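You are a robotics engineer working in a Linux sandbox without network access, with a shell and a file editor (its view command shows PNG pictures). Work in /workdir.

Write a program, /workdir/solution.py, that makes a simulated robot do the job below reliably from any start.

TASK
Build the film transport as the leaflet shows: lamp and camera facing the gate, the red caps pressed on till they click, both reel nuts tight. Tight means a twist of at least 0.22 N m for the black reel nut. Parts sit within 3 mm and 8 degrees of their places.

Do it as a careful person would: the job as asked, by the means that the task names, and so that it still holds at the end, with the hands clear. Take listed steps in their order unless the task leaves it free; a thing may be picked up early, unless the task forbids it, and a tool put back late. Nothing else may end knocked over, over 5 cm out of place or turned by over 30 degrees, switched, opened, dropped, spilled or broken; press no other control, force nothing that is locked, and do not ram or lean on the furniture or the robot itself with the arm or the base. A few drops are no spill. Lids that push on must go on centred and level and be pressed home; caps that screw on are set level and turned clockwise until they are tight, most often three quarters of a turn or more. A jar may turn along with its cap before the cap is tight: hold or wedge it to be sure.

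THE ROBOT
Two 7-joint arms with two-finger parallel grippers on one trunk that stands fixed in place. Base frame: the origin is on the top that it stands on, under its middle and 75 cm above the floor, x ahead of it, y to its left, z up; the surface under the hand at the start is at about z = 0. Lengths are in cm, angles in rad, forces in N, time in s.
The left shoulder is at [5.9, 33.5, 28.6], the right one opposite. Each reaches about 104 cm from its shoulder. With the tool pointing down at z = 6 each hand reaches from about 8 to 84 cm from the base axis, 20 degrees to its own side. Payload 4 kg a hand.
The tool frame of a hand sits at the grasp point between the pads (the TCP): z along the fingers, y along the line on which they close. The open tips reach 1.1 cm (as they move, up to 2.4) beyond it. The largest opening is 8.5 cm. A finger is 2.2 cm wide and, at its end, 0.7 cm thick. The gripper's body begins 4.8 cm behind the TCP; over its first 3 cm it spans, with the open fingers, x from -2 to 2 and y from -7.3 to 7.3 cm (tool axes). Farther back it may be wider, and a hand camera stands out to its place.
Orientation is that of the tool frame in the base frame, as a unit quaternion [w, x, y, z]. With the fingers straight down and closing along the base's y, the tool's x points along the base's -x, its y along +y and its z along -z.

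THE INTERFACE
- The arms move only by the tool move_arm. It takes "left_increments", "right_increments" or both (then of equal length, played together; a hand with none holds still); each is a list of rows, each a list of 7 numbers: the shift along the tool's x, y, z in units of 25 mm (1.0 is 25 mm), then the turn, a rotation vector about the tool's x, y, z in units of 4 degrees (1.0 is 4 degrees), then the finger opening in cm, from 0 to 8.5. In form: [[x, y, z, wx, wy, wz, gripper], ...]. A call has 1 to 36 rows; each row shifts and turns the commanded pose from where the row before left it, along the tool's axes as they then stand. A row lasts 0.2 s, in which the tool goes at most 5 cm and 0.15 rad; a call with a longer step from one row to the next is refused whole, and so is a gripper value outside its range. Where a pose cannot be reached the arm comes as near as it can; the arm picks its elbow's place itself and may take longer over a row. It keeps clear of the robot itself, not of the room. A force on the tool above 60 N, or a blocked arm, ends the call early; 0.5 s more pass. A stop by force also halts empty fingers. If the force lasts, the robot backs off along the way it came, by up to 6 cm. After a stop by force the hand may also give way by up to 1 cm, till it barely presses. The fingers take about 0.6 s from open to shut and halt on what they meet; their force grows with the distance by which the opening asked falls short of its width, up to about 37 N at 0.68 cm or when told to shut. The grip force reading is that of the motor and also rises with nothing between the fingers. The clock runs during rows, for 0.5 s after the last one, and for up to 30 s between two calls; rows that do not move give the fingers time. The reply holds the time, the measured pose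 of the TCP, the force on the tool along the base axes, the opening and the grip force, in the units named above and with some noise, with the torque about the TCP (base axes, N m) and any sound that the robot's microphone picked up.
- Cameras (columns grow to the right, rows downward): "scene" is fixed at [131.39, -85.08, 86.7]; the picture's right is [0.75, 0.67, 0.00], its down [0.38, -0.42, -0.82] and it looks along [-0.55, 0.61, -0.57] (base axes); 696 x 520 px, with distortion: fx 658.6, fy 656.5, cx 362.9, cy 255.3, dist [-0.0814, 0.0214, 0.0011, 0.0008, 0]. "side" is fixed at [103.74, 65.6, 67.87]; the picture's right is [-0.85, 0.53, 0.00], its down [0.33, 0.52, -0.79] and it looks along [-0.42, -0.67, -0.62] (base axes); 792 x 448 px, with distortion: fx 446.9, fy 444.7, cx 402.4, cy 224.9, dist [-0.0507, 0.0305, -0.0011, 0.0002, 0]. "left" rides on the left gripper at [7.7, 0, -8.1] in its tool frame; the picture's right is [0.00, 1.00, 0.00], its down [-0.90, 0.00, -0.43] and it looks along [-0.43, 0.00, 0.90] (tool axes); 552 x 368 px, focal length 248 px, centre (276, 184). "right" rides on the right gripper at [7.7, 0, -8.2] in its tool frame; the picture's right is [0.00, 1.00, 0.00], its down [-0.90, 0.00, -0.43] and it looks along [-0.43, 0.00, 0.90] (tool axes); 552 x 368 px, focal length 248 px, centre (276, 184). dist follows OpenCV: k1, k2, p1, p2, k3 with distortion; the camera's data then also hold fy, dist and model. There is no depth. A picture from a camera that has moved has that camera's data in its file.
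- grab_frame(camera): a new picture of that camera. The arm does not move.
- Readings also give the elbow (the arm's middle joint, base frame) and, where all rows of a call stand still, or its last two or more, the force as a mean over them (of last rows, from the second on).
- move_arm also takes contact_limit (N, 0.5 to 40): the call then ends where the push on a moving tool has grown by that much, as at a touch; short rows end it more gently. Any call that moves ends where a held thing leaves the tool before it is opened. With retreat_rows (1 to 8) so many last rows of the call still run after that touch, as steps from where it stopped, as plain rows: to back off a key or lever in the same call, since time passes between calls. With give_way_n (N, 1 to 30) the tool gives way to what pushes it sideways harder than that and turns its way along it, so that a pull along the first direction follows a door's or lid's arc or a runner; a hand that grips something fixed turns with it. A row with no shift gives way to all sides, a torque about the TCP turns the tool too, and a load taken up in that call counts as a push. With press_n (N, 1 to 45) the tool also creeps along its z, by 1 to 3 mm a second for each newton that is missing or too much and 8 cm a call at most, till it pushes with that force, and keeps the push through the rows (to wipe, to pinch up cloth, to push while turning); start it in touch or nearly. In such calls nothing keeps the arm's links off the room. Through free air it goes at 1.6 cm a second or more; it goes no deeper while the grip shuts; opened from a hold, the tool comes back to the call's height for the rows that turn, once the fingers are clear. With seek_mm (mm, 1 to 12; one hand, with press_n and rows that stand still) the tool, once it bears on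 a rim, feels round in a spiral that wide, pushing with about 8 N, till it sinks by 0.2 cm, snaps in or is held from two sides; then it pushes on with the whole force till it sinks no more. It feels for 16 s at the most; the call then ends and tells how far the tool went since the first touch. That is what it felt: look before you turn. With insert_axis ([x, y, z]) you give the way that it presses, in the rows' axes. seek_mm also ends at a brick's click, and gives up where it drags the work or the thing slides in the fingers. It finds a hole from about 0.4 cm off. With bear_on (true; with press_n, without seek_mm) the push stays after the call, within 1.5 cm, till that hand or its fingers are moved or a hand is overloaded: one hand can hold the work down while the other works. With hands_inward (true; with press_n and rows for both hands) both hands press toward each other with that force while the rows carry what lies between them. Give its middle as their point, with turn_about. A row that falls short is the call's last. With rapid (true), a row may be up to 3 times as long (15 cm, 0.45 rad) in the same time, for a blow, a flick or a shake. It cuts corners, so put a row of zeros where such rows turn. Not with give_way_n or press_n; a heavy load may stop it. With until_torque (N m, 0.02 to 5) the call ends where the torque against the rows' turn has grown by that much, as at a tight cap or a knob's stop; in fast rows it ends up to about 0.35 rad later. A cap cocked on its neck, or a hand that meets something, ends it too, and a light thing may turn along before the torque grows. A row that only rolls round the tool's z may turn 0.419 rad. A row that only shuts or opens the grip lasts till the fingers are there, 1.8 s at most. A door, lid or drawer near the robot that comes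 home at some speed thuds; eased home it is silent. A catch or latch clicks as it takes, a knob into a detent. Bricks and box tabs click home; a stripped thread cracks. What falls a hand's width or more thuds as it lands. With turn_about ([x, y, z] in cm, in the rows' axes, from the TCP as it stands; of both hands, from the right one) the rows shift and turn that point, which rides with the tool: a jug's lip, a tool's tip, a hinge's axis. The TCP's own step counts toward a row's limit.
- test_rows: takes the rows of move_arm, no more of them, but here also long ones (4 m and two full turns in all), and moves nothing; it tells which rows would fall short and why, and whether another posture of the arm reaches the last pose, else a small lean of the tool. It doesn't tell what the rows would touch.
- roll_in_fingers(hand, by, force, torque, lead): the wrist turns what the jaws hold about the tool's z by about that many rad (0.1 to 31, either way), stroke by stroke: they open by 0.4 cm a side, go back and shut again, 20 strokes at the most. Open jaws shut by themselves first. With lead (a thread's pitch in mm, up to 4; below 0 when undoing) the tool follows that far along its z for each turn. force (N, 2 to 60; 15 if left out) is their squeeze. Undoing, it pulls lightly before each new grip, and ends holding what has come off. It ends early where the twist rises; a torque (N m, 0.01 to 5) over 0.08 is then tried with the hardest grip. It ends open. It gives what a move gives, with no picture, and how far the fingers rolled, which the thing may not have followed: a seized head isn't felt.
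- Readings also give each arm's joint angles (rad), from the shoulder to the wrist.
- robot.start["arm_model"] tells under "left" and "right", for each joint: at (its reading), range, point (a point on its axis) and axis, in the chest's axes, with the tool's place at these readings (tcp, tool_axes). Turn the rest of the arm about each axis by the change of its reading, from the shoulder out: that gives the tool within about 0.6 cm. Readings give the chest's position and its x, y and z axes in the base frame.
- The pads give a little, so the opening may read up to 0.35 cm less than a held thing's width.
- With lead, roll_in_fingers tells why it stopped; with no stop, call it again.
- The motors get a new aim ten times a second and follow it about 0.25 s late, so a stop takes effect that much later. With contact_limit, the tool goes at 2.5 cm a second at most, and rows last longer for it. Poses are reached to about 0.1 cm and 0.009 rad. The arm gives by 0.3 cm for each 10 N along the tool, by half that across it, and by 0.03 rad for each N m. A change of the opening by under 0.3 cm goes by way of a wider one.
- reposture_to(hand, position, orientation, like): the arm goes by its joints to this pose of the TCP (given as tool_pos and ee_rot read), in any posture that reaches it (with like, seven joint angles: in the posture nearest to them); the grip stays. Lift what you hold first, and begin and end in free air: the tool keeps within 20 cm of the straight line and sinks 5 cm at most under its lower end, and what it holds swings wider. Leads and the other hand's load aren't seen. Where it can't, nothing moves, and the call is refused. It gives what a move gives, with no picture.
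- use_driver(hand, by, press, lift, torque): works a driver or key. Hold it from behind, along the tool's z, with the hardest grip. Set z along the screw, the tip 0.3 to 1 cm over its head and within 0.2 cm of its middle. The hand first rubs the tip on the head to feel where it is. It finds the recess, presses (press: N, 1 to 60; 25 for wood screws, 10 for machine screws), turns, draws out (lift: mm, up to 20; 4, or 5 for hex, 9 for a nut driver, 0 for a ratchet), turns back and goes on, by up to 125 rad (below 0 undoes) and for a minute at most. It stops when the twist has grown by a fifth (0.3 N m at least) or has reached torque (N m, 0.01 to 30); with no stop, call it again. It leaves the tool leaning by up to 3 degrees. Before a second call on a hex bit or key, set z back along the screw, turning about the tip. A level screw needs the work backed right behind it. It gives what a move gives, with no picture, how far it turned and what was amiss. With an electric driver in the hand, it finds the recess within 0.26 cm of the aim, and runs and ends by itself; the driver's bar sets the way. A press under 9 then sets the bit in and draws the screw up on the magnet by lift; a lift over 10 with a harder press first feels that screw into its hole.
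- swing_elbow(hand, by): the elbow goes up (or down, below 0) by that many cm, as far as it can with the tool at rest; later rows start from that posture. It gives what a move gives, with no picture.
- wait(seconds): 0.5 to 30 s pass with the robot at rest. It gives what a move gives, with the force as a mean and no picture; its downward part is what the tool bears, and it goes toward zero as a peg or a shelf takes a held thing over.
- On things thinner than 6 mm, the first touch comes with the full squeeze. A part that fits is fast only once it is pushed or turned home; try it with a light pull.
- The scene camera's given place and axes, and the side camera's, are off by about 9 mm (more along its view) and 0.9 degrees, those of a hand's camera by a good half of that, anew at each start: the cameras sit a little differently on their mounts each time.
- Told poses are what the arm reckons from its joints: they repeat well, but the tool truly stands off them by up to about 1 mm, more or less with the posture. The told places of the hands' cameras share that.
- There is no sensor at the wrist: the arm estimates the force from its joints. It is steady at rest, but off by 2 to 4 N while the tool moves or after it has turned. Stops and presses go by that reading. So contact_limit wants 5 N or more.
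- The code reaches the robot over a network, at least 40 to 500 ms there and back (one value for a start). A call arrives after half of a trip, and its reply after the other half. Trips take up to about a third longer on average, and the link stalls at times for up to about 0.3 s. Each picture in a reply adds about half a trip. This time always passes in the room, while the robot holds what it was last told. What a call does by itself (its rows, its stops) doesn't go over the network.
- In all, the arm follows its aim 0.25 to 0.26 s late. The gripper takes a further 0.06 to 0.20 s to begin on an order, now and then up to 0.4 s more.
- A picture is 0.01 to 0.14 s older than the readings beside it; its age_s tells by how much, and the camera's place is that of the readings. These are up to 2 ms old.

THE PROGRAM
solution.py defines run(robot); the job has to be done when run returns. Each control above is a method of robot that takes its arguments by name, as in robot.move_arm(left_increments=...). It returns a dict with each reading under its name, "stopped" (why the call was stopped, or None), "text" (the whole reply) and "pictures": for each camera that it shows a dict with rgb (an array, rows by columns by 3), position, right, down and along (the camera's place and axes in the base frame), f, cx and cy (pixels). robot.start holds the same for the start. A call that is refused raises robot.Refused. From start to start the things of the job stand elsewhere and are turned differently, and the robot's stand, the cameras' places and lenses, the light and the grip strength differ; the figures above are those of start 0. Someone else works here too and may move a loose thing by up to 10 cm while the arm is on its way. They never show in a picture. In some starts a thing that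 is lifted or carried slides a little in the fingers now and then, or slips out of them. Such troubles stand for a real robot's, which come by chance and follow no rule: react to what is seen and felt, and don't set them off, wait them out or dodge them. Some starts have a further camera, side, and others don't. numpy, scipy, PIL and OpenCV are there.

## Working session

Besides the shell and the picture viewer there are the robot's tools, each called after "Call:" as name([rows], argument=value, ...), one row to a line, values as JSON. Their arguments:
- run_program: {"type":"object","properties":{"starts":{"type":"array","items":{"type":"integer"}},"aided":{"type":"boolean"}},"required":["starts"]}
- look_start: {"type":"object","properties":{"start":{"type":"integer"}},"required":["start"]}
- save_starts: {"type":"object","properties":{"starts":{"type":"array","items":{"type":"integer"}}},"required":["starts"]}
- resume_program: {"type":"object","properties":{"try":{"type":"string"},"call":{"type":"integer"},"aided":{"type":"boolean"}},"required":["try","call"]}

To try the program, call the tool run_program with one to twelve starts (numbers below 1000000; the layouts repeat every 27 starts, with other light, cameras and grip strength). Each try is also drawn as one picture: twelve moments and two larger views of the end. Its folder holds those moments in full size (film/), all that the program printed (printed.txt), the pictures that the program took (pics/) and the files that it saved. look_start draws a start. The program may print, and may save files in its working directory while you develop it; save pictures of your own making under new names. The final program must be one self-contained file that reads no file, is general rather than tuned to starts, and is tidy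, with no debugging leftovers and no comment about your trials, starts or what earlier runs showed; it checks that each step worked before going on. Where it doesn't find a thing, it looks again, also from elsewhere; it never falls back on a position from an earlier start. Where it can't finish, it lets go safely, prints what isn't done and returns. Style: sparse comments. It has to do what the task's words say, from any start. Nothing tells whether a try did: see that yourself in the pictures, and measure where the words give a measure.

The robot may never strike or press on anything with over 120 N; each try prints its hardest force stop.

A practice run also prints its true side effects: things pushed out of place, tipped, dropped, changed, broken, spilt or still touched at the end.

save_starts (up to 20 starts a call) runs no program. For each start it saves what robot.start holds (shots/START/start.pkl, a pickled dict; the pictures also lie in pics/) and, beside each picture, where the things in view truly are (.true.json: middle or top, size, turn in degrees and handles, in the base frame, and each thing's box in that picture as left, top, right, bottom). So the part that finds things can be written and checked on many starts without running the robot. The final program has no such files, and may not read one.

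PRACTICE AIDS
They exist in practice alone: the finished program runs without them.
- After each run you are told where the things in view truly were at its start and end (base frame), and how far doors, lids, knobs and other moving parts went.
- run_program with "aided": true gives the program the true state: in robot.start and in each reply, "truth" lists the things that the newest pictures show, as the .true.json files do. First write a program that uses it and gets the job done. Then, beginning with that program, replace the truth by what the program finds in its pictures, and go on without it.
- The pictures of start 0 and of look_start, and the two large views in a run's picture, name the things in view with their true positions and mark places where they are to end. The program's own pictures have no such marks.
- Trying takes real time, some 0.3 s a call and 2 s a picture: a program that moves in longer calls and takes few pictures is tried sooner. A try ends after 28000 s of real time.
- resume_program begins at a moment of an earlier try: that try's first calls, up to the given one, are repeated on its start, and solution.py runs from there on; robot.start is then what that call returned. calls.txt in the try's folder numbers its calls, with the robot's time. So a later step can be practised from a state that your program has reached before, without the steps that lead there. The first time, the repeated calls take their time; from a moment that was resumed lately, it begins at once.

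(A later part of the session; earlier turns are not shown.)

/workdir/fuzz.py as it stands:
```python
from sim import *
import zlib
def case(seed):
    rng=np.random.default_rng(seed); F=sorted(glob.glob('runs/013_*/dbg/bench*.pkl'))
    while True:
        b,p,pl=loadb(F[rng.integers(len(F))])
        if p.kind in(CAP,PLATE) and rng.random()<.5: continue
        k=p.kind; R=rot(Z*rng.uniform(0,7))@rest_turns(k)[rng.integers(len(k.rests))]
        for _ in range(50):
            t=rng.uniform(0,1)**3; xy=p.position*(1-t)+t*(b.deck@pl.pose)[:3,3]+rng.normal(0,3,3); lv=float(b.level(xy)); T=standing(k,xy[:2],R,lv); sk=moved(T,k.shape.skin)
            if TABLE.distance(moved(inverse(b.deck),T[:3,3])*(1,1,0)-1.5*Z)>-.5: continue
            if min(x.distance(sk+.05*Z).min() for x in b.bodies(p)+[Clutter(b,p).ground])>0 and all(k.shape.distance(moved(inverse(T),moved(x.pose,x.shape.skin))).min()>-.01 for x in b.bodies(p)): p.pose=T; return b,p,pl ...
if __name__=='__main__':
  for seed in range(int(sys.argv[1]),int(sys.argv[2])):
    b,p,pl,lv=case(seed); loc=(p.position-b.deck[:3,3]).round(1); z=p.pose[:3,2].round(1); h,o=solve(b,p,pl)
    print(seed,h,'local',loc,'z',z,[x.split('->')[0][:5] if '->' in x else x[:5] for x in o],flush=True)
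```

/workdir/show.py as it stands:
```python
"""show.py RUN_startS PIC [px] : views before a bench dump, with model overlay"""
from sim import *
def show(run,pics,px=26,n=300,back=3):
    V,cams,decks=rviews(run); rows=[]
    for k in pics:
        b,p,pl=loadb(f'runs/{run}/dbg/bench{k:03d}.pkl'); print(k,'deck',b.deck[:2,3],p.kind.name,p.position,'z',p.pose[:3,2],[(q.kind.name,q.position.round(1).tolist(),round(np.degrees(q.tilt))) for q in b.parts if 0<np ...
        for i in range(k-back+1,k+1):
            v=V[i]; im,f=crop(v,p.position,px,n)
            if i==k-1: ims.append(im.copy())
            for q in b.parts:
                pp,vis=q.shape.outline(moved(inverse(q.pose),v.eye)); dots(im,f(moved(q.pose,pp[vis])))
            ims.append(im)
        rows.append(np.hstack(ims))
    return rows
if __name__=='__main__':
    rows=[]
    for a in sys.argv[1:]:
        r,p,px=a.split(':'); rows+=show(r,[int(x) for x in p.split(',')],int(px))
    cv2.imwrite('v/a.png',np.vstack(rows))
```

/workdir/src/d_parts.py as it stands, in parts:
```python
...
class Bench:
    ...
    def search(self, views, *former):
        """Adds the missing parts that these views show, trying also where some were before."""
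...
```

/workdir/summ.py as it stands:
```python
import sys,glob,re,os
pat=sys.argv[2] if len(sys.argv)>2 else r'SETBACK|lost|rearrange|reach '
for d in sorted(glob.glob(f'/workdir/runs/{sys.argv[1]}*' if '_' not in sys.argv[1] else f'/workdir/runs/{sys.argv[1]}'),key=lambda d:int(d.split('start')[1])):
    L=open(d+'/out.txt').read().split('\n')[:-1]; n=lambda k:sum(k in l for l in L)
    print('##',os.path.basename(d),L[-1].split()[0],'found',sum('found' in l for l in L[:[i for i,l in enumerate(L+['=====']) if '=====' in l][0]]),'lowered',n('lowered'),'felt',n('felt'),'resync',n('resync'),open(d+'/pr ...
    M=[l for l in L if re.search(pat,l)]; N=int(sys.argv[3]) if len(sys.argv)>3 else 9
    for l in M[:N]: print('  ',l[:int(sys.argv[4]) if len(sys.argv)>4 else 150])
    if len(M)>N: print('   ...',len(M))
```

Call:
run_program(starts=[152,156,157,158,159,161,139,146,148,151,142,147], aided=true)

```text
start 152: the program ran to its end; ended at 1634 s after 680 calls; force stops 0; side effects: none; picture: runs/014_start152/film.png
truly, at the start (base frame, cm): reel platter middle [45.1, -43.4, 1.8], turned 89.0 degrees; yellow film core middle [54.5, 20.8, 1.9], turned -71.0 degrees; brass spacer middle [70.3, 5.8, 1.6], turned 176.0 degrees; white guide roller middle [70.7, -15.7, 2.1], turned 35.0 degrees; reel platter middle [39.6, 24.4, 2.0], turned -44.0 degrees; blue film core middle [55.9, -33.5, 1.9], turned -72.0 degrees; brass spacer middle [49.4, 29.9, 0.5], turned 159.0 degrees; white guide roller middle [74.8, 21.0, 2.1], turned 57.0 degrees; green cleaning roller middle [68.0, 19.4, 2.1], turned -48.0 degrees; film sprocket middle [62.0, -46.3, 1.0], turned -40.0 degrees; film gate middle [74.3, -41.4, 3.4], turned -102.0 degrees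; pressure plate middle [75.3, -14.5, 1.6], turned -133.0 degrees; lamp house middle [63.9, -34.0, 3.4], turned 102.0 degrees; scanner camera middle [71.4, 30.2, 2.4], turned -110.0 degrees; black reel nut middle [74.0, -22.9, 1.8], turned 52.0 degrees; black reel nut middle [50.8, 13.6, 1.8], turned -172.0 degrees
truly, at the end (base frame, cm): reel platter middle [52.7, -17.8, 5.9], turned 131.0 degrees; yellow film core middle [52.6, -17.9, 6.1], turned -101.0 degrees; brass spacer middle [63.6, -20.6, 4.6], turned 160.0 degrees; white guide roller middle [63.6, -20.6, 6.1], turned 51.0 degrees; reel platter middle [52.7, 1.7, 5.9], turned -58.0 degrees; blue film core middle [52.7, 1.7, 6.1], turned -43.0 degrees; brass spacer middle [63.6, 4.6, 4.6], turned 128.0 degrees; white guide roller middle [63.6, 4.6, 6.1], turned 41.0 degrees; green cleaning roller middle [61.2, -15.0, 6.1], turned -78.0 degrees; film sprocket middle [61.1, -1.0, 6.1], turned 8.0 degrees; film gate middle [59.8, -8.1, 5.4], turned -90.0 degrees; pressure plate middle [59.9, -8.1, 7.2], turned 90.0 degrees; lamp house middle [64.1, -8.0, 5.4], turned 90.0 degrees; scanner camera middle [52.4, -8.0, 5.5], turned 90.0 degrees; black reel nut middle [52.7, -17.8, 7.6], turned 34.0 degrees; black reel nut middle [52.7, 1.8, 7.6], turned 168.0 degrees

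start 156: the program ran to its end; ended at 1435 s after 544 calls; force stops 0; side effects: none; picture: runs/014_start156/film.png
truly, at the start (base frame, cm): reel platter middle [34.8, -33.0, 2.0], turned 113.0 degrees; yellow film core middle [45.5, 28.7, 1.9], turned -74.0 degrees; brass spacer middle [58.6, 6.7, 1.6], turned -169.0 degrees; white guide roller middle [61.4, -5.5, 2.1], turned 153.0 degrees; reel platter middle [32.7, 28.2, 2.0], turned 101.0 degrees; blue film core middle [55.1, -39.5, 0.8], turned -160.0 degrees; brass spacer middle [64.2, 22.3, 1.6], turned 132.0 degrees; white guide roller middle [59.0, 21.8, 2.1], turned -3.0 degrees; green cleaning roller middle [60.2, 29.7, 2.1], turned 11.0 degrees; film sprocket middle [63.5, -29.1, 2.1], turned 130.0 degrees; film gate middle [44.3, -21.8, 3.4], turned 19.0 degrees; pressure plate middle [67.0, -10.9, 0.9], turned -36.0 degrees; lamp house middle [61.2, -41.1, 1.6], turned -5.0 degrees; scanner camera middle [58.0, 38.4, 2.4], turned 166.0 degrees; black reel nut middle [62.8, -16.7, 1.8], turned 108.0 degrees; black reel nut middle [59.0, 10.1, 1.8], turned 154.0 degrees
truly, at the end (base frame, cm): reel platter middle [42.7, -12.8, 5.9], turned 150.0 degrees; yellow film core middle [42.6, -12.8, 6.1], turned -120.0 degrees; brass spacer middle [53.6, -15.6, 4.6], turned -153.0 degrees; white guide roller middle [53.6, -15.7, 6.1], turned 129.0 degrees; reel platter middle [42.7, 6.8, 5.9], turned 86.0 degrees; blue film core middle [42.7, 6.8, 6.1], turned -40.0 degrees; brass spacer middle [53.6, 9.6, 4.6], turned 102.0 degrees; white guide roller middle [53.6, 9.6, 6.1], turned -20.0 degrees; green cleaning roller middle [51.3, -10.0, 6.1], turned -34.0 degrees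; film sprocket middle [51.2, 4.0, 6.1], turned 175.0 degrees; film gate middle [49.8, -3.0, 5.4], turned 90.0 degrees; pressure plate middle [49.8, -3.0, 7.2], turned 90.0 degrees; lamp house middle [54.1, -3.0, 5.4], turned 90.0 degrees; scanner camera middle [42.3, -3.0, 5.5], turned 90.0 degrees; black reel nut middle [42.7, -12.8, 7.6], turned -150.0 degrees; black reel nut middle [42.7, 6.8, 7.6], turned 58.0 degrees

start 157: the program ran to its end; ended at 1500 s after 500 calls; force stops 0; side effects: none; picture: runs/014_start157/film.png
truly, at the start (base frame, cm): reel platter middle [37.3, -37.5, 2.0], turned -48.0 degrees; yellow film core middle [48.2, 14.5, 1.9], turned -15.0 degrees; brass spacer middle [74.0, -17.4, 1.6], turned -9.0 degrees; white guide roller middle [74.7, -33.4, 2.1], turned 14.0 degrees; reel platter middle [42.4, 24.5, 2.0], turned -175.0 degrees; blue film core middle [56.8, -46.8, 0.8], turned 104.0 degrees; brass spacer middle [75.0, 13.6, 1.6], turned 29.0 degrees; white guide roller middle [72.0, 20.7, 2.1], turned 64.0 degrees; green cleaning roller middle [73.4, 32.0, 1.0], turned -109.0 degrees; film sprocket middle [50.2, -28.5, 2.1], turned -111.0 degrees; film gate middle [70.7, -26.6, 3.4], turned -48.0 degrees; pressure plate middle [74.5, 9.1, 1.6], turned -156.0 degrees; lamp house middle [71.0, -39.9, 3.4], turned -33.0 degrees; scanner camera middle [59.4, 28.0, 2.4], turned -85.0 degrees; black reel nut middle [57.0, -36.6, 1.8], turned -135.0 degrees; black reel nut middle [64.7, 12.2, 1.8], turned 120.0 degrees
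truly, at the end (base frame, cm): reel platter middle [52.7, -17.8, 5.9], turned 24.0 degrees; yellow film core middle [52.7, -17.9, 6.1], turned -46.0 degrees; brass spacer middle [63.6, -20.6, 4.6], turned -38.0 degrees; white guide roller middle [63.6, -20.6, 6.1], turned 29.0 degrees; reel platter middle [52.7, 1.8, 5.9], turned 170.0 degrees; blue film core middle [52.8, 1.8, 6.1], turned 148.0 degrees; brass spacer middle [63.7, 4.6, 4.6], turned 43.0 degrees; white guide roller middle [63.7, 4.6, 6.1], turned -10.0 degrees; green cleaning roller middle [61.2, -15.0, 6.1], turned -154.0 degrees; film sprocket middle [61.3, -1.0, 6.1], turned -80.0 degrees; film gate middle [59.8, -8.0, 5.4], turned -90.0 degrees; pressure plate middle [59.8, -8.0, 7.2], turned 90.0 degrees; lamp house middle [64.2, -8.0, 5.4], turned 90.0 degrees; scanner camera middle [52.3, -8.0, 5.5], turned 90.0 degrees; black reel nut middle [52.7, -17.8, 7.6], turned -140.0 degrees; black reel nut middle [52.7, 1.8, 7.6], turned 128.0 degrees

start 158: the program ran to its end; ended at 1287 s after 480 calls; force stops 0; side effects: none; picture: runs/014_start158/film.png
truly, at the start (base frame, cm): reel platter middle [41.5, -34.8, 2.0], turned 90.0 degrees; yellow film core middle [45.3, 29.1, 0.8], turned -1.0 degrees; brass spacer middle [72.0, 19.1, 0.5], turned 62.0 degrees; white guide roller middle [47.7, -43.4, 1.5], turned -124.0 degrees; reel platter middle [51.0, 15.5, 2.0], turned 85.0 degrees; blue film core middle [60.3, -46.7, 0.8], turned 170.0 degrees; brass spacer middle [64.4, -6.8, 1.6], turned 52.0 degrees; white guide roller middle [40.0, 19.2, 2.1], turned 62.0 degrees; green cleaning roller middle [55.8, 28.9, 1.0], turned -61.0 degrees; film sprocket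 middle [54.4, -34.6, 2.1], turned 57.0 degrees; film gate middle [61.1, -29.5, 3.4], turned 171.0 degrees; pressure plate middle [70.1, -15.0, 1.6], turned 24.0 degrees; lamp house middle [70.2, -27.3, 3.4], turned 44.0 degrees; scanner camera middle [68.6, 26.2, 3.5], turned -116.0 degrees; black reel nut middle [59.9, -35.6, 1.8], turned 107.0 degrees; black reel nut middle [68.4, 3.4, 1.8], turned 179.0 degrees
truly, at the end (base frame, cm): reel platter middle [47.7, -17.8, 5.9], turned 105.0 degrees; yellow film core middle [47.6, -17.8, 6.1], turned 30.0 degrees; brass spacer middle [58.6, 4.6, 4.6], turned -21.0 degrees; white guide roller middle [58.6, -20.6, 6.1], turned -29.0 degrees; reel platter middle [47.7, 1.8, 5.9], turned 75.0 degrees; blue film core middle [47.8, 1.7, 6.1], turned -121.0 degrees; brass spacer middle [58.6, -20.7, 4.6], turned 52.0 degrees; white guide roller middle [58.6, 4.6, 6.1], turned -12.0 degrees; green cleaning roller middle [56.2, -15.0, 6.1], turned -31.0 degrees; film sprocket middle [56.2, -1.0, 6.1], turned 87.0 degrees; film gate middle [54.8, -8.0, 5.4], turned 90.0 degrees; pressure plate middle [54.7, -8.0, 7.2], turned 90.0 degrees; lamp house middle [59.1, -8.0, 5.4], turned 90.0 degrees; scanner camera middle [47.3, -8.0, 5.5], turned 90.0 degrees; black reel nut middle [47.7, -17.8, 7.6], turned 101.0 degrees; black reel nut middle [47.7, 1.8, 7.6], turned 155.0 degrees

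start 159: the program ran to its end; ended at 1533 s after 595 calls; force stops 0; side effects: none; picture: runs/014_start159/film.png
truly, at the start (base frame, cm): reel platter middle [35.9, -36.5, 2.0], turned -157.0 degrees; yellow film core middle [49.8, 23.3, 1.9], turned -134.0 degrees; brass spacer middle [71.3, -26.6, 0.5], turned 66.0 degrees; white guide roller middle [71.0, -39.5, 1.0], turned 93.0 degrees; reel platter middle [35.2, 27.3, 2.0], turned -69.0 degrees; blue film core middle [51.0, -24.4, 1.9], turned -174.0 degrees; brass spacer middle [68.8, 0.9, 1.6], turned 66.0 degrees; white guide roller middle [51.0, 32.8, 1.0], turned 155.0 degrees; green cleaning roller middle [65.4, 11.6, 2.1], turned -21.0 degrees; film sprocket middle [62.2, -25.5, 2.1], turned 87.0 degrees; film gate middle [59.1, -42.1, 2.3], turned 18.0 degrees; pressure plate middle [51.9, 14.8, 1.6], turned -3.0 degrees; lamp house middle [46.0, -41.5, 1.7], turned 172.0 degrees; scanner camera middle [70.0, 31.4, 2.4], turned -25.0 degrees; black reel nut middle [67.0, -22.0, 1.8], turned -169.0 degrees; black reel nut middle [60.8, 26.1, 1.8], turned 89.0 degrees
truly, at the end (base frame, cm): reel platter middle [47.7, -12.9, 5.9], turned -131.0 degrees; yellow film core middle [47.6, -12.9, 6.1], turned -164.0 degrees; brass spacer middle [58.6, -15.6, 4.6], turned 97.0 degrees; white guide roller middle [58.6, -15.6, 6.1], turned 153.0 degrees; reel platter middle [47.7, 6.8, 5.9], turned -39.0 degrees; blue film core middle [47.8, 6.8, 6.1], turned -144.0 degrees; brass spacer middle [58.6, 9.6, 4.6], turned 81.0 degrees; white guide roller middle [58.6, 9.6, 6.1], turned -129.0 degrees; green cleaning roller middle [56.2, -10.0, 6.1], turned -96.0 degrees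; film sprocket middle [56.2, 4.0, 6.1], turned 71.0 degrees; film gate middle [54.8, -3.0, 5.4], turned 90.0 degrees; pressure plate middle [54.7, -3.0, 7.2], turned 90.0 degrees; lamp house middle [59.1, -3.0, 5.4], turned 90.0 degrees; scanner camera middle [47.3, -3.0, 5.5], turned 90.0 degrees; black reel nut middle [47.7, -12.8, 7.6], turned -176.0 degrees; black reel nut middle [47.7, 6.8, 7.6], turned 53.0 degrees

start 161: the program ran to its end; ended at 1532 s after 553 calls; force stops 0; side effects: none; picture: runs/014_start161/film.png
truly, at the start (base frame, cm): reel platter middle [41.7, -23.8, 2.0], turned 89.0 degrees; yellow film core middle [64.3, 43.7, 0.8], turned 130.0 degrees; brass spacer middle [62.2, 24.7, 1.6], turned 105.0 degrees; white guide roller middle [65.7, -25.9, 2.1], turned 120.0 degrees; reel platter middle [42.0, 39.4, 2.0], turned 22.0 degrees; blue film core middle [51.3, -25.5, 1.9], turned 38.0 degrees; brass spacer middle [65.7, 24.4, 1.6], turned -146.0 degrees; white guide roller middle [76.8, 29.0, 1.5], turned -67.0 degrees; green cleaning roller middle [73.3, 36.6, 2.1], turned 59.0 degrees; film sprocket middle [50.6, -15.0, 2.1], turned -150.0 degrees; film gate middle [59.1, -30.5, 1.1], turned 5.0 degrees; pressure plate middle [72.3, 13.1, 1.6], turned -89.0 degrees; lamp house middle [64.0, -18.0, 3.4], turned 109.0 degrees; scanner camera middle [54.7, 45.2, 2.4], turned 69.0 degrees; black reel nut middle [74.6, -22.0, 1.8], turned 51.0 degrees; black reel nut middle [61.3, 29.3, 1.8], turned 109.0 degrees
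truly, at the end (base frame, cm): reel platter middle [52.7, -2.8, 5.9], turned -16.0 degrees; yellow film core middle [52.7, -2.7, 6.1], turned 9.0 degrees; white guide roller middle [63.6, -5.6, 6.1], turned 135.0 degrees; reel platter middle [52.7, 16.8, 5.9], turned -8.0 degrees; blue film core middle [52.7, 16.8, 6.1], turned 67.0 degrees; brass spacer middle [63.5, -5.6, 4.6], turned -98.0 degrees; white guide roller middle [63.6, 19.5, 6.1], turned -126.0 degrees; green cleaning roller middle [61.2, 0.0, 6.1], turned 22.0 degrees; film sprocket middle [61.2, 14.0, 6.1], turned -150.0 degrees; film gate middle [59.8, 7.0, 5.4], turned -90.0 degrees; pressure plate middle [59.8, 7.0, 7.2], turned 90.0 degrees; lamp house middle [64.1, 6.9, 5.4], turned 90.0 degrees; scanner camera middle [52.4, 7.0, 5.5], turned 90.0 degrees; black reel nut middle [52.7, -2.8, 7.6], turned 44.0 degrees; black reel nut middle [52.7, 16.8, 7.6], turned 78.0 degrees; red post cap middle [61.2, 0.0, 7.9], turned 133.0 degrees

start 139: the program ran to its end; ended at 1174 s after 479 calls; force stops 0; side effects: none; picture: runs/014_start139/film.png
truly, at the start (base frame, cm): reel platter middle [46.5, -34.8, 2.0], turned 90.0 degrees; yellow film core middle [62.8, 20.1, 1.9], turned 81.0 degrees; brass spacer middle [59.6, 14.8, 1.6], turned 1.0 degrees; white guide roller middle [72.3, -35.5, 2.1], turned -50.0 degrees; reel platter middle [40.4, 23.2, 2.0], turned 125.0 degrees; blue film core middle [50.5, -44.8, 0.8], turned -46.0 degrees; brass spacer middle [74.1, -5.1, 1.6], turned 113.0 degrees; white guide roller middle [69.1, 6.2, 2.1], turned -95.0 degrees; green cleaning roller middle [56.9, 30.7, 1.0], turned -164.0 degrees; film sprocket middle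 [67.6, -27.2, 2.1], turned 57.0 degrees; film gate middle [70.1, -17.0, 3.4], turned -114.0 degrees; pressure plate middle [50.3, 27.7, 2.1], turned 70.0 degrees; lamp house middle [58.1, -35.4, 3.4], turned -72.0 degrees; scanner camera middle [72.0, 18.3, 3.5], turned 101.0 degrees; black reel nut middle [41.7, -43.7, 1.0], turned 42.0 degrees; black reel nut middle [63.0, 27.9, 0.7], turned -14.0 degrees
truly, at the end (base frame, cm): reel platter middle [52.7, -17.8, 5.9], turned 106.0 degrees; yellow film core middle [52.6, -17.8, 6.1], turned 52.0 degrees; brass spacer middle [63.6, 4.5, 4.6], turned -51.0 degrees; white guide roller middle [63.6, -20.6, 6.1], turned -35.0 degrees; reel platter middle [52.7, 1.8, 5.9], turned 139.0 degrees; blue film core middle [52.6, 1.8, 6.1], turned 59.0 degrees; brass spacer middle [63.5, -20.6, 4.6], turned 83.0 degrees; white guide roller middle [63.6, 4.6, 6.1], turned -79.0 degrees; green cleaning roller middle [61.2, -15.0, 6.1], turned 151.0 degrees; film sprocket middle [61.2, -1.0, 6.1], turned 102.0 degrees; film gate middle [59.8, -8.0, 5.4], turned -90.0 degrees; pressure plate middle [59.9, -7.9, 7.2], turned 90.0 degrees; lamp house middle [64.1, -8.0, 5.4], turned 90.0 degrees; scanner camera middle [52.4, -8.0, 5.5], turned 90.0 degrees; black reel nut middle [52.7, -17.8, 7.6], turned 128.0 degrees; black reel nut middle [52.7, 1.8, 7.6], turned 23.0 degrees

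start 146: the program ran to its end; ended at 1456 s after 524 calls; force stops 0; side effects: none; picture: runs/014_start146/film.png
truly, at the start (base frame, cm): reel platter middle [46.9, -37.8, 1.9], turned -15.0 degrees; yellow film core middle [47.6, 20.2, 1.9], turned 72.0 degrees; brass spacer middle [70.6, -8.3, 1.6], turned 140.0 degrees; white guide roller middle [67.2, -39.3, 1.0], turned -155.0 degrees; reel platter middle [39.8, 30.5, 2.0], turned -98.0 degrees; blue film core middle [58.0, -37.8, 1.7], turned 121.0 degrees; brass spacer middle [68.6, 21.5, 1.6], turned -52.0 degrees; white guide roller middle [55.0, 20.0, 2.1], turned -14.0 degrees; green cleaning roller middle [75.4, 28.8, 2.1], turned 33.0 degrees; film sprocket middle [66.4, -27.5, 2.1], turned 124.0 degrees; film gate middle [60.5, -30.5, 3.4], turned 25.0 degrees; pressure plate middle [70.1, 13.3, 1.6], turned -132.0 degrees; lamp house middle [48.4, -24.3, 3.4], turned 169.0 degrees; scanner camera middle [63.0, 33.3, 2.4], turned -95.0 degrees; black reel nut middle [58.8, -23.9, 1.8], turned -91.0 degrees; black reel nut middle [51.2, 33.0, 0.7], turned -16.0 degrees
truly, at the end (base frame, cm): reel platter middle [52.7, -12.8, 5.9], turned 35.0 degrees; yellow film core middle [52.7, -12.8, 6.1], turned 28.0 degrees; brass spacer middle [63.6, -15.6, 4.6], turned 155.0 degrees; white guide roller middle [63.6, -15.6, 6.1], turned -65.0 degrees; reel platter middle [52.7, 6.8, 5.9], turned -130.0 degrees; blue film core middle [52.6, 6.9, 6.1], turned -131.0 degrees; brass spacer middle [63.6, 9.6, 4.6], turned -51.0 degrees; white guide roller middle [63.6, 9.6, 6.1], turned -15.0 degrees; green cleaning roller middle [61.2, -10.0, 6.1], turned -12.0 degrees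; film sprocket middle [61.3, 4.0, 6.1], turned 154.0 degrees; film gate middle [59.8, -3.0, 5.4], turned 90.0 degrees; pressure plate middle [59.7, -3.0, 7.2], turned 90.0 degrees; lamp house middle [64.1, -3.0, 5.4], turned 91.0 degrees; scanner camera middle [52.3, -3.0, 5.5], turned 90.0 degrees; black reel nut middle [52.7, -12.8, 7.6], turned -98.0 degrees; black reel nut middle [52.7, 6.8, 7.6], turned 16.0 degrees

start 148: the program ran to its end; ended at 1332 s after 502 calls; force stops 0; side effects: none; picture: runs/014_start148/film.png
truly, at the start (base frame, cm): reel platter middle [40.1, -36.8, 2.0], turned -46.0 degrees; yellow film core middle [48.6, 17.4, 1.9], turned 59.0 degrees; brass spacer middle [76.8, 12.2, 0.5], turned -2.0 degrees; white guide roller middle [59.9, -39.4, 1.0], turned -136.0 degrees; reel platter middle [41.3, 32.4, 1.8], turned 38.0 degrees; blue film core middle [66.6, -32.3, 1.9], turned -142.0 degrees; brass spacer middle [63.5, 30.7, 1.6], turned -15.0 degrees; white guide roller middle [64.1, 16.0, 2.1], turned -90.0 degrees; green cleaning roller middle [71.6, 37.1, 1.0], turned -121.0 degrees; film sprocket middle [73.8, 4.5, 2.1], turned -73.0 degrees; film gate middle [62.9, -21.6, 3.4], turned 139.0 degrees; pressure plate middle [58.9, 31.4, 1.4], turned -145.0 degrees; lamp house middle [74.8, -30.8, 3.4], turned -5.0 degrees; scanner camera middle [61.6, 23.8, 3.5], turned 172.0 degrees; black reel nut middle [51.9, -39.0, 0.7], turned -114.0 degrees; black reel nut middle [76.2, -6.5, 1.4], turned -82.0 degrees
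truly, at the end (base frame, cm): reel platter middle [52.7, -12.9, 5.9], turned -16.0 degrees; yellow film core middle [52.8, -12.9, 6.1], turned 29.0 degrees; brass spacer middle [63.7, -15.6, 4.6], turned -48.0 degrees; white guide roller middle [63.7, -15.6, 6.1], turned -61.0 degrees; reel platter middle [52.7, 6.8, 5.9], turned -9.0 degrees; blue film core middle [52.7, 6.8, 6.1], turned -92.0 degrees; brass spacer middle [63.6, 9.6, 4.6], turned -35.0 degrees; white guide roller middle [63.6, 9.6, 6.1], turned -59.0 degrees; green cleaning roller middle [61.2, -10.0, 6.1], turned -165.0 degrees; film sprocket middle [61.2, 4.0, 6.1], turned -73.0 degrees; film gate middle [59.8, -3.1, 5.4], turned -90.0 degrees; pressure plate middle [59.8, -3.1, 7.2], turned 90.0 degrees; lamp house middle [64.1, -3.1, 5.4], turned 90.0 degrees; scanner camera middle [52.4, -3.1, 5.5], turned 90.0 degrees; black reel nut middle [52.7, -12.8, 7.6], turned -14.0 degrees; black reel nut middle [52.7, 6.8, 7.6], turned 31.0 degrees

start 151: the program ran to its end; ended at 1490 s after 585 calls; force stops 0; side effects: none; picture: runs/014_start151/film.png
truly, at the start (base frame, cm): reel platter middle [48.2, -29.3, 1.7], turned 175.0 degrees; yellow film core middle [63.2, 44.3, 0.8], turned 138.0 degrees; brass spacer middle [76.5, 25.9, 0.5], turned -91.0 degrees; white guide roller middle [76.8, -7.4, 1.5], turned -159.0 degrees; reel platter middle [43.9, 35.1, 2.0], turned 167.0 degrees; blue film core middle [62.8, -26.6, 1.9], turned 62.0 degrees; brass spacer middle [69.1, 17.4, 1.6], turned -64.0 degrees; white guide roller middle [74.6, 44.4, 1.0], turned -52.0 degrees; green cleaning roller middle [59.1, 36.0, 2.1], turned 41.0 degrees; film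 sprocket middle [40.0, -22.8, 2.1], turned 80.0 degrees; film gate middle [71.5, -29.8, 2.3], turned -163.0 degrees; pressure plate middle [49.3, 25.0, 1.6], turned -4.0 degrees; lamp house middle [71.0, -24.7, 3.4], turned 170.0 degrees; scanner camera middle [74.4, 34.3, 3.5], turned 23.0 degrees; black reel nut middle [48.7, -19.7, 1.8], turned 23.0 degrees; black reel nut middle [58.3, 26.4, 1.8], turned 144.0 degrees
truly, at the end (base frame, cm): reel platter middle [52.7, -2.8, 5.9], turned -147.0 degrees; yellow film core middle [52.6, -2.8, 6.1], turned 32.0 degrees; brass spacer middle [63.6, 19.6, 4.6], turned -91.0 degrees; white guide roller middle [63.6, -5.6, 6.1], turned -79.0 degrees; reel platter middle [52.7, 16.8, 5.9], turned 122.0 degrees; blue film core middle [52.8, 16.8, 6.1], turned 107.0 degrees; brass spacer middle [63.6, -5.6, 4.6], turned -79.0 degrees; white guide roller middle [63.6, 19.6, 6.1], turned -65.0 degrees; green cleaning roller middle [61.2, 0.0, 6.1], turned 12.0 degrees; film sprocket middle [61.2, 13.9, 6.1], turned 95.0 degrees; film gate middle [59.8, 7.0, 5.4], turned -90.0 degrees; pressure plate middle [59.8, 6.9, 7.2], turned 90.0 degrees; lamp house middle [64.1, 7.0, 5.4], turned 89.0 degrees; scanner camera middle [52.4, 7.0, 5.5], turned 90.0 degrees; black reel nut middle [52.7, -2.8, 7.6], turned 17.0 degrees; black reel nut middle [52.7, 16.8, 7.6], turned -177.0 degrees

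start 142: the program ran to its end; ended at 1250 s after 473 calls; force stops 0; side effects: none; picture: runs/014_start142/film.png
truly, at the start (base frame, cm): reel platter middle [49.2, -34.2, 2.0], turned -176.0 degrees; yellow film core middle [57.0, 24.3, 1.9], turned -4.0 degrees; brass spacer middle [72.9, 20.7, 1.6], turned -97.0 degrees; white guide roller middle [65.8, -24.1, 2.1], turned -178.0 degrees; reel platter middle [46.3, 33.4, 1.7], turned -160.0 degrees; blue film core middle [72.0, -38.3, 1.5], turned 143.0 degrees; brass spacer middle [70.7, -18.2, 1.6], turned 103.0 degrees; white guide roller middle [68.9, 35.4, 1.0], turned 81.0 degrees; green cleaning roller middle [75.3, 4.0, 2.1], turned 76.0 degrees; film sprocket middle [70.9, -13.2, 2.1], turned -178.0 degrees; film gate middle [74.0, -23.1, 3.4], turned -31.0 degrees; pressure plate middle [58.6, 31.4, 1.4], turned 21.0 degrees; lamp house middle [62.2, -40.3, 1.6], turned 166.0 degrees; scanner camera middle [73.8, 26.9, 3.5], turned 128.0 degrees; black reel nut middle [58.0, -22.4, 1.8], turned 57.0 degrees; black reel nut middle [58.6, 17.7, 1.8], turned -5.0 degrees
truly, at the end (base frame, cm): reel platter middle [52.7, -12.8, 5.9], turned -146.0 degrees; yellow film core middle [52.7, -12.8, 6.1], turned -33.0 degrees; brass spacer middle [63.7, 9.6, 4.6], turned -143.0 degrees; white guide roller middle [63.6, -15.6, 6.1], turned -148.0 degrees; reel platter middle [52.8, 6.8, 5.9], turned 163.0 degrees; blue film core middle [52.8, 6.9, 6.1], turned -138.0 degrees; brass spacer middle [63.7, -15.6, 4.6], turned 81.0 degrees; white guide roller middle [63.7, 9.6, 6.1], turned 81.0 degrees; green cleaning roller middle [61.2, -10.0, 6.1], turned 61.0 degrees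; film sprocket middle [61.3, 4.0, 6.1], turned -164.0 degrees; film gate middle [59.8, -3.0, 5.4], turned -90.0 degrees; pressure plate middle [59.7, -3.1, 7.2], turned 90.0 degrees; lamp house middle [64.1, -3.0, 5.4], turned 90.0 degrees; scanner camera middle [52.3, -3.0, 5.5], turned 90.0 degrees; black reel nut middle [52.7, -12.8, 7.6], turned -9.0 degrees; black reel nut middle [52.7, 6.8, 7.6], turned -45.0 degrees

start 147: the program ran to its end; ended at 1367 s after 491 calls; force stops 0; side effects: none; picture: runs/014_start147/film.png
truly, at the start (base frame, cm): reel platter middle [37.3, -32.4, 2.0], turned -22.0 degrees; yellow film core middle [57.0, 26.2, 1.9], turned 90.0 degrees; brass spacer middle [76.6, 22.7, 0.5], turned 43.0 degrees; white guide roller middle [71.4, -28.3, 2.1], turned 116.0 degrees; reel platter middle [48.1, 27.9, 2.0], turned -174.0 degrees; blue film core middle [62.4, -26.1, 1.9], turned 54.0 degrees; brass spacer middle [59.1, 17.8, 1.6], turned -32.0 degrees; white guide roller middle [37.0, 26.9, 2.1], turned 94.0 degrees; green cleaning roller middle [73.1, 12.3, 2.1], turned 170.0 degrees; film sprocket middle [72.6, -22.4, 2.1], turned -123.0 degrees; film gate middle [64.8, -40.9, 1.1], turned -5.0 degrees; pressure plate middle [63.7, 35.6, 2.1], turned 165.0 degrees; lamp house middle [46.2, -21.5, 3.4], turned 101.0 degrees; scanner camera middle [69.5, 27.0, 3.5], turned -92.0 degrees; black reel nut middle [55.0, -38.9, 0.7], turned -24.0 degrees; black reel nut middle [69.1, 33.6, 0.7], turned -30.0 degrees
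truly, at the end (base frame, cm): reel platter middle [52.7, -12.8, 5.9], turned 69.0 degrees; yellow film core middle [52.7, -12.8, 6.1], turned 60.0 degrees; brass spacer middle [63.6, 9.5, 4.6], turned 43.0 degrees; white guide roller middle [63.6, -15.6, 6.1], turned 125.0 degrees; reel platter middle [52.7, 6.8, 5.9], turned 156.0 degrees; blue film core middle [52.8, 6.8, 6.1], turned 91.0 degrees; brass spacer middle [63.6, -15.6, 4.6], turned -66.0 degrees; white guide roller middle [63.6, 9.6, 6.1], turned 141.0 degrees; green cleaning roller middle [61.2, -10.0, 6.1], turned 127.0 degrees; film sprocket middle [61.2, 3.9, 6.1], turned -108.0 degrees; film gate middle [59.8, -3.1, 5.4], turned -90.0 degrees; pressure plate middle [59.8, -3.1, 7.2], turned 90.0 degrees; lamp house middle [64.2, -3.1, 5.4], turned 90.0 degrees; scanner camera middle [52.3, -3.1, 5.5], turned 90.0 degrees; black reel nut middle [52.7, -12.8, 7.6], turned 77.0 degrees; black reel nut middle [52.7, 6.8, 7.6], turned -158.0 degrees
```

```bash
cd /workdir && python3 summ.py 014 'SETBACK|lost|reach |nudge|hop|rearrange red' 12 120; grep -h "\] ends" runs/014*/out.txt | awk '{print $3,$4}' | sort -n | tr '\n' ';'
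```

```text
## 014_start139 [1171|36m|p104] found 21 lowered 20 felt 4 resync 9 
   [294|9m|p43] SETBACK the fingers did not get the white roller
   [540|15m|p72] rearrange red cap [ 57.78 -33.1 2.5 ] [0. 0. 1.] 13
## 014_start142 [1247|36m|p105] found 21 lowered 20 felt 2 resync 9 
## 014_start146 [1452|39m|p117] found 21 lowered 20 felt 6 resync 11 
   [593|15m|p67] rearrange red cap [55.59 23.98 2. ] [ 0. -1. 0.] 8
   [646|16m|p73] rearrange red cap [55.59 23.98 2.5 ] [0. 0. 1.] 13
## 014_start147 [1363|37m|p107] found 21 lowered 20 felt 3 resync 8 
   [534|14m|p60] SETBACK the left arm stopped: stopped in row 8 (left hand): the held thing left the tool; the commanded po
   [758|20m|p82] lost yellow core [56.9 26.33 1.9 ] 0.21 0.03
## 014_start148 [1329|37m|p110] found 21 lowered 20 felt 6 resync 9 
   [251|8m|p36] hop 4 13 19 [-0.6 0.7 -0.2 2. -1. 0.9 2.5] [-0.4 0.7 -0. 2. -1.1 1. 2.6] [0.8 0.7 0. 1.5 0.6 0.6 1.9]
## 014_start151 [1486|39m|p133] found 21 lowered 20 felt 2 resync 15 
   [662|17m|p83] hop 16 20 21 [-0.1 0.9 -0.5 1.1 0.4 1.2 1.9] [ 0.1 0.9 0. 1.1 -0. 1.2 2.1] [ 0.3 0.8 0. 1.6 -1.3 -0.2 1.1]
   [682|17m|p84] rearrange red cap [55.66 33.99 2.5 ] [0. 0. 1.] 14
   [684|17m|p84] hop 0 16 21 [ 0.5 0.8 0.4 1.7 1.2 -0.1 -1.4] [ 0.3 0.8 0. 1.7 -1.1 -0.1 1. ] [-0.5 0.7 -0. 1.9 -1.1 0.9 -0
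   [738|18m|p89] rearrange red cap [55.66 33.99 2.7 ] [ 0. -1. 0.] 17
   [795|20m|p95] rearrange red cap [55.66 33.99 2.5 ] [0. 0. 1.] 12
## 014_start152 [1631|42m|p158] found 21 lowered 20 felt 6 resync 9 
   [237|7m|p39] hop 8 16 17 [-0.2 0.7 0.4 1.8 -0.8 1.2 -0.6] [-0.4 0.7 -0. 1.8 -0.6 1.1 -0.7] [ 0.7 0.6 0. 2. -1.4 -0.5 0.8
   [258|7m|p41] hop 0 4 11 [ 0.7 0.6 -0. 2. 1.9 0.5 -2.5] [ 0.7 0.6 0. 2. -1.3 -0.5 0.7] [-0.2 0.3 -0. 1.6 -0. 1.2 0.2]
   [541|14m|p70] rearrange red cap [61.46 15.06 2. ] [0.34 0.94 0. ] 10
   [589|15m|p76] rearrange red cap [61.46 15.06 2.5 ] [0. 0. 1.] 12
   [743|19m|p94] rearrange red cap [ 65.23 -35.2 2. ] [-0.34 -0.94 0. ] 9
   [787|20m|p100] rearrange red cap [ 47.98 -33.19 2. ] [ 0.64 -0.77 0. ] 6
   [828|21m|p105] SETBACK the fingers did not get the red cap
   [856|21m|p109] SETBACK the fingers did not get the red cap
   [885|22m|p113] SETBACK the fingers did not get the red cap
   [915|22m|p117] SETBACK the fingers did not get the red cap
   [944|23m|p121] SETBACK the fingers did not get the red cap
   [974|23m|p126] rearrange red cap [ 47.98 -33.19 2.5 ] [0. 0. 1.] 14
## 014_start156 [1431|44m|p122] found 21 lowered 20 felt 2 resync 11 
   [213|7m|p36] hop 5 18 19 [-0. 0.6 0.4 1.9 -1. 1.1 -0.8] [-0.3 0.6 -0. 1.9 -0.8 0.9 -0.9] [ 1. 0.5 0. 2.1 1.6 0.6 -2.4]
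   [236|7m|p38] hop 0 5 12 [ 1. 0.6 0. 2.1 1.7 0.6 -2.6] [ 1. 0.6 0. 2.1 -1.5 -0.6 0.6] [-0.2 0.3 -0. 1.6 -0. 1.2 0.2]
   [1191|37m|p114] SETBACK the fingers did not get the reel nut
## 014_start157 [1496|40m|p109] found 21 lowered 20 felt 4 resync 6 
   [472|11m|p51] SETBACK the fingers did not get the white roller
   [790|19m|p80] rearrange red cap [ 49.96 -33.16 2.5 ] [0. 0. 1.] 13
## 014_start158 [1284|36m|p108] found 21 lowered 20 felt 4 resync 7 
   [222|6m|p36] hop 9 13 14 [-0.1 0.9 0.2 1.2 -0.5 1.6 -0.5] [-0.2 0.9 -0. 1.2 -0.4 1.5 -0.5] [ 0.8 0.5 0. 2.1 -1.4 -0.5 0.
   [242|7m|p38] hop 0 5 11 [ 0.7 0.6 -0.1 2.2 1.9 0.6 -2.6] [ 0.8 0.6 0. 2.2 -1.2 -0.6 0.5] [-0.2 0.3 -0. 1.6 -0. 1.2 0.2]
## 014_start159 [1529|39m|p134] found 21 lowered 20 felt 3 resync 16 
   [613|14m|p75] rearrange red cap [56.35 17.92 2. ] [0.34 0.94 0. ] 6
   [662|15m|p81] rearrange red cap [56.35 17.92 2.5 ] [0. 0. 1.] 12
   [801|19m|p96] rearrange red cap [56.48 18.04 2. ] [0.34 0.94 0. ] 7
   [853|20m|p102] rearrange red cap [56.48 18.04 2.5 ] [0. 0. 1.] 12
## 014_start161 [1528|41m|p120] found 21 lowered 20 felt 3 resync 12 
   [771|20m|p82] SETBACK the right arm stopped: stopped in row 2 (right hand): the held thing left the tool; the commanded 
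   [946|25m|p98] SETBACK the right arm stopped: stopped in row 5 (right hand): the held thing left the tool; the commanded 
-0.66 0.94;-0.65 0.83;-0.65 0.88;-0.64 0.34;-0.63 0.54;-0.62 0.95;0.61 0.76;0.63 0.6;0.63 0.65;0.63 0.9;0.64 0.97;0.65 0.46;0.65 0.92;0.65 0.92;0.65 0.97;0.91 0.99;0.92 0.99;0.92 0.99;0.92 0.99;0.92 1.0;0.92 1.0;0.93 0.97;0.93 0.99;0.93 0.99;0.94 0.34;0.94 0.98;0.94 0.99;0.94 1.0;0.94 1.01;0.95 0.99;0.95 0.99;0.95 0.99;0.95 1.0;0.95 1.0;0.96 0.97;0.96 0.98;0.96 0.99;0.96 0.99;0.96 1.0;0.96 1.02;0.96 1.03;0.97 0.98;0.97 0.99;0.97 0.99;0.97 1.01;0.97 1.02;0.97 1.02;0.98 0.99;0.98 0.99;0.98 0.99;0.98 1.02;0.99 0.99;0.99 0.99;0.99 1.0;0.99 1.0;0.99 1.0;0.99 1.01;0.99 1.01;0.99 1.03;0.99 1.04;0.99 1.13;1.0 0.98;1.0 0.99;1.0 0.99;1.0 0.99;1.0 1.02;1.0 1.06;1.0 1.08;1.0 1.08;1.0 1.11;
```

View /workdir/runs/014_start156/film.png

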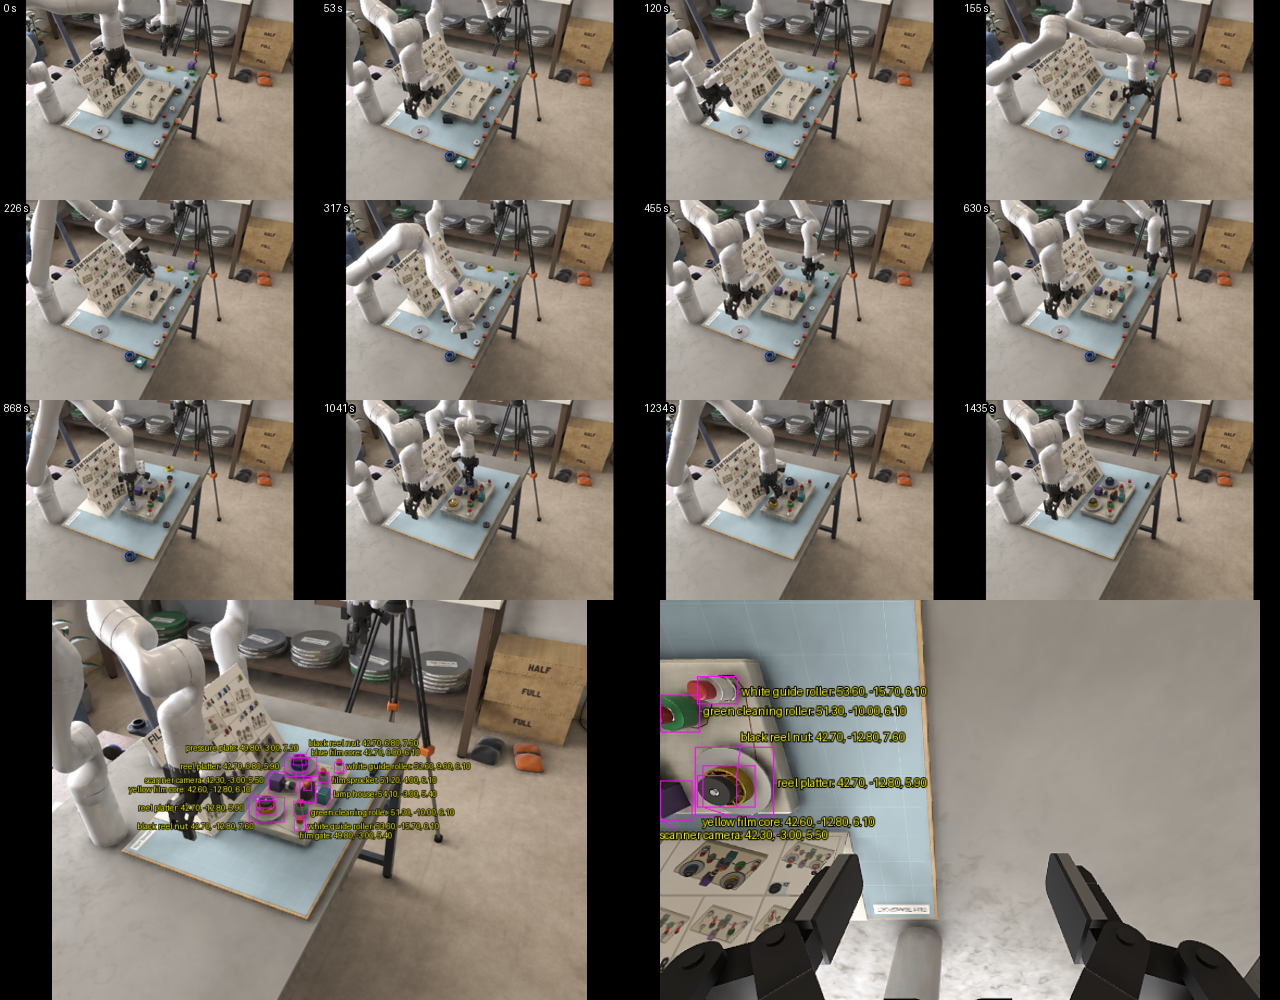

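```bash
cd /workdir && grep "|p10[4-9]\]\|p12[5-6]\]" runs/014_start152/all.txt | grep -v "try\|follow\|reach\|plan" | cut -c1-150 | grep -v "move_arm.*w 8\." | head -40; cat > t13.py <<'E'
import glob,re,cv2,numpy as np
R=[]
for f in glob.glob('runs/014*/out.txt'):
    for l in open(f):
        m=re.search(r'p(\d+)\] ends (\S+) (\S+)',l)
        if m and abs(float(m.group(2)))<.8:
            im=cv2.imread(f[:-7]+f'dbg/{int(m.group(1)):03d}_en.png'); cv2.putText(im,m.group(3)+' '+f[14:17],(5,15),0,.5,(255,255,255)); R.append((float(m.group(3)),im))
R.sort(key=lambda r:r[0]); ims=[r[1] for r in R][:12]
cv2.imwrite('v/a.png',np.vstack([np.hstack(ims[:6]),np.hstack(ims[6:])]))
E
python3 t13.py
```

```text
[815|20m|p104] found red cap [ 48.01 -33.24 1.7 ] 20 0.67
[815|20m|p104] ends 0.99 1.13
[820|20m|p105] pick right red cap [ 48.08 -33.25 1.7 ] cost 2.3 lean [12.03 7.5 ] err 20
[822|20m|p105] move_arm r {'right_increments': 1} [ 48.55 -33.34 12.34] F [ 0.6 -1.1 -0.3] w 3.81 J [-0. 0.6 0. 1.6 -0.1 1.1 -0.1] 
[826|21m|p105] move_arm r {'right_increments': 17, 'contact_limit': 7} [ 48.51 -33.37 4.01] F [0.5 0. 1.5] w 3.81 J [-0. 0.8 0. 1.7 -0.1 0.9 -0.1] 
[827|21m|p105] move_arm r {'right_increments': 1} [ 48.52 -33.38 4.04] F [0. 0.1 0.7] w 2.2 J [-0. 0.8 0. 1.7 -0.1 0.9 -0.1] 
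[827|21m|p105] gripped 2.2 1.8
[828|21m|p105] move_arm r {'right_increments': 1} [ 48.52 -33.38 4.04] F [0.5 0. 0.5] w 3.81 J [-0. 0.8 0. 1.7 -0.1 0.9 -0.1] 
[828|21m|p105] SETBACK the fingers did not get the red cap
[830|21m|p105] move_arm r {'right_increments': 5} [ 48.52 -33.4 13.06] F [0.2 0.3 0.4] w 3.81 J [-0. 0.6 0. 1.6 -0.1 1.1 -0.1] 
[832|21m|p105] ===== red cap on the right
[843|21m|p108] found red cap [ 48.01 -33.28 1.71] 20 0.68
[843|21m|p108] ends 1.0 1.06
[848|21m|p109] pick right red cap [ 48.05 -33.29 1.71] cost 2.9 lean [12.79 7.5 ] err 20
[850|21m|p109] move_arm r {'right_increments': 1} [ 48.53 -33.41 12.47] F [-1.1 -0.6 -0.2] w 3.84 J [-0. 0.6 0. 1.6 -0.1 1.1 -0.1] 
[854|21m|p109] move_arm r {'right_increments': 17, 'contact_limit': 7} [ 48.57 -33.47 4.02] F [1.1 0. 0.6] w 3.84 J [-0. 0.8 0. 1.7 -0.1 0.9 -0.1] 
[855|21m|p109] move_arm r {'right_increments': 1} [ 48.56 -33.48 4. ] F [ 0.5 -0.3 1.3] w 2.23 J [-0. 0.8 0. 1.7 -0.1 0.9 -0.1] 
[855|21m|p109] gripped 2.23 1.8
[856|21m|p109] move_arm r {'right_increments': 1} [ 48.55 -33.48 4. ] F [ 0.3 -0.2 1.5] w 3.81 J [-0. 0.8 0. 1.7 -0.1 0.9 -0.1] 
[856|21m|p109] SETBACK the fingers did not get the red cap
[858|21m|p109] move_arm r {'right_increments': 5} [ 48.59 -33.44 13.05] F [ 0.2 -0.6 -1. ] w 3.81 J [-0. 0.6 0. 1.6 -0.1 1.1 -0.1] 
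[860|21m|p109] ===== red cap on the right
[963|23m|p125] ends 0.64 0.97
[967|23m|p126] pick right red cap [ 48.09 -33.61 2. ] cost 14.0 lean [37.52 52.5 ] err 90
[968|23m|p126] move_arm r {'right_increments': 1} [ 49.1 -34.52 12.36] F [ 1.5 -1.2 -0.8] w 3.81 J [-0.2 0.9 0.1 1.3 -0.3 1.6 -0.4] 
[973|23m|p126] move_arm r {'right_increments': 18, 'contact_limit': 7} [ 49.14 -34.54 3.76] F [-1.3 0.2 0.8] w 3.81 J [-0.2 1. 0.1 1.3 -0.3 1.4 -0.3] 
[974|23m|p126] move_arm r {'right_increments': 1} [ 49.13 -34.51 3.86] F [-0.9 0.4 1. ] w 1.77 J [-0.2 1. 0.1 1.3 -0.3 1.4 -0.3] 
[974|23m|p126] gripped 1.77 1.8
[974|23m|p126] rearrange red cap [ 47.98 -33.19 2.5 ] [0. 0. 1.] 14
[976|23m|p126] move_arm r {'right_increments': 5} [ 49.15 -34.5 13.19] F [-0.1 -0.9 0.8] w 1.77 J [-0.2 0.9 0.1 1.3 -0.3 1.6 -0.4] 
[981|24m|p126] move_arm r {'right_increments': 24} [ 48.25 -34.94 12.66] F [-1.7 1. 0.2] w 1.77 J [-0.9 1.1 -0.8 1.5 -0.1 1.2 2.1] 
[983|24m|p126] swing_elbow r {'hand': 'right', 'by': 5.515296644468194} [ 48.25 -34.93 12.67] F [-3.9 0.9 -0.9] w 1.77 J [-0.6 0.9 -0.2 1.5 -0.5 1.4 2
[983|24m|p126] elbow 5.5 5.0 [-0.6 0.9 -0.2 1.5 -0.5 1.4 2.5] [-0.06 0.09 -0.1 -0. 0. 0.01]
[983|24m|p126] resync [-0.06 0.08 -0.11 0. 0. -0. ]
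[984|24m|p126] move_arm r {'right_increments': 4} [ 48.31 -35.05 12.8 ] F [-1.6 0.1 0.3] w 1.77 J [-0.6 0.9 -0.2 1.5 -0.5 1.4 2.5] 
```

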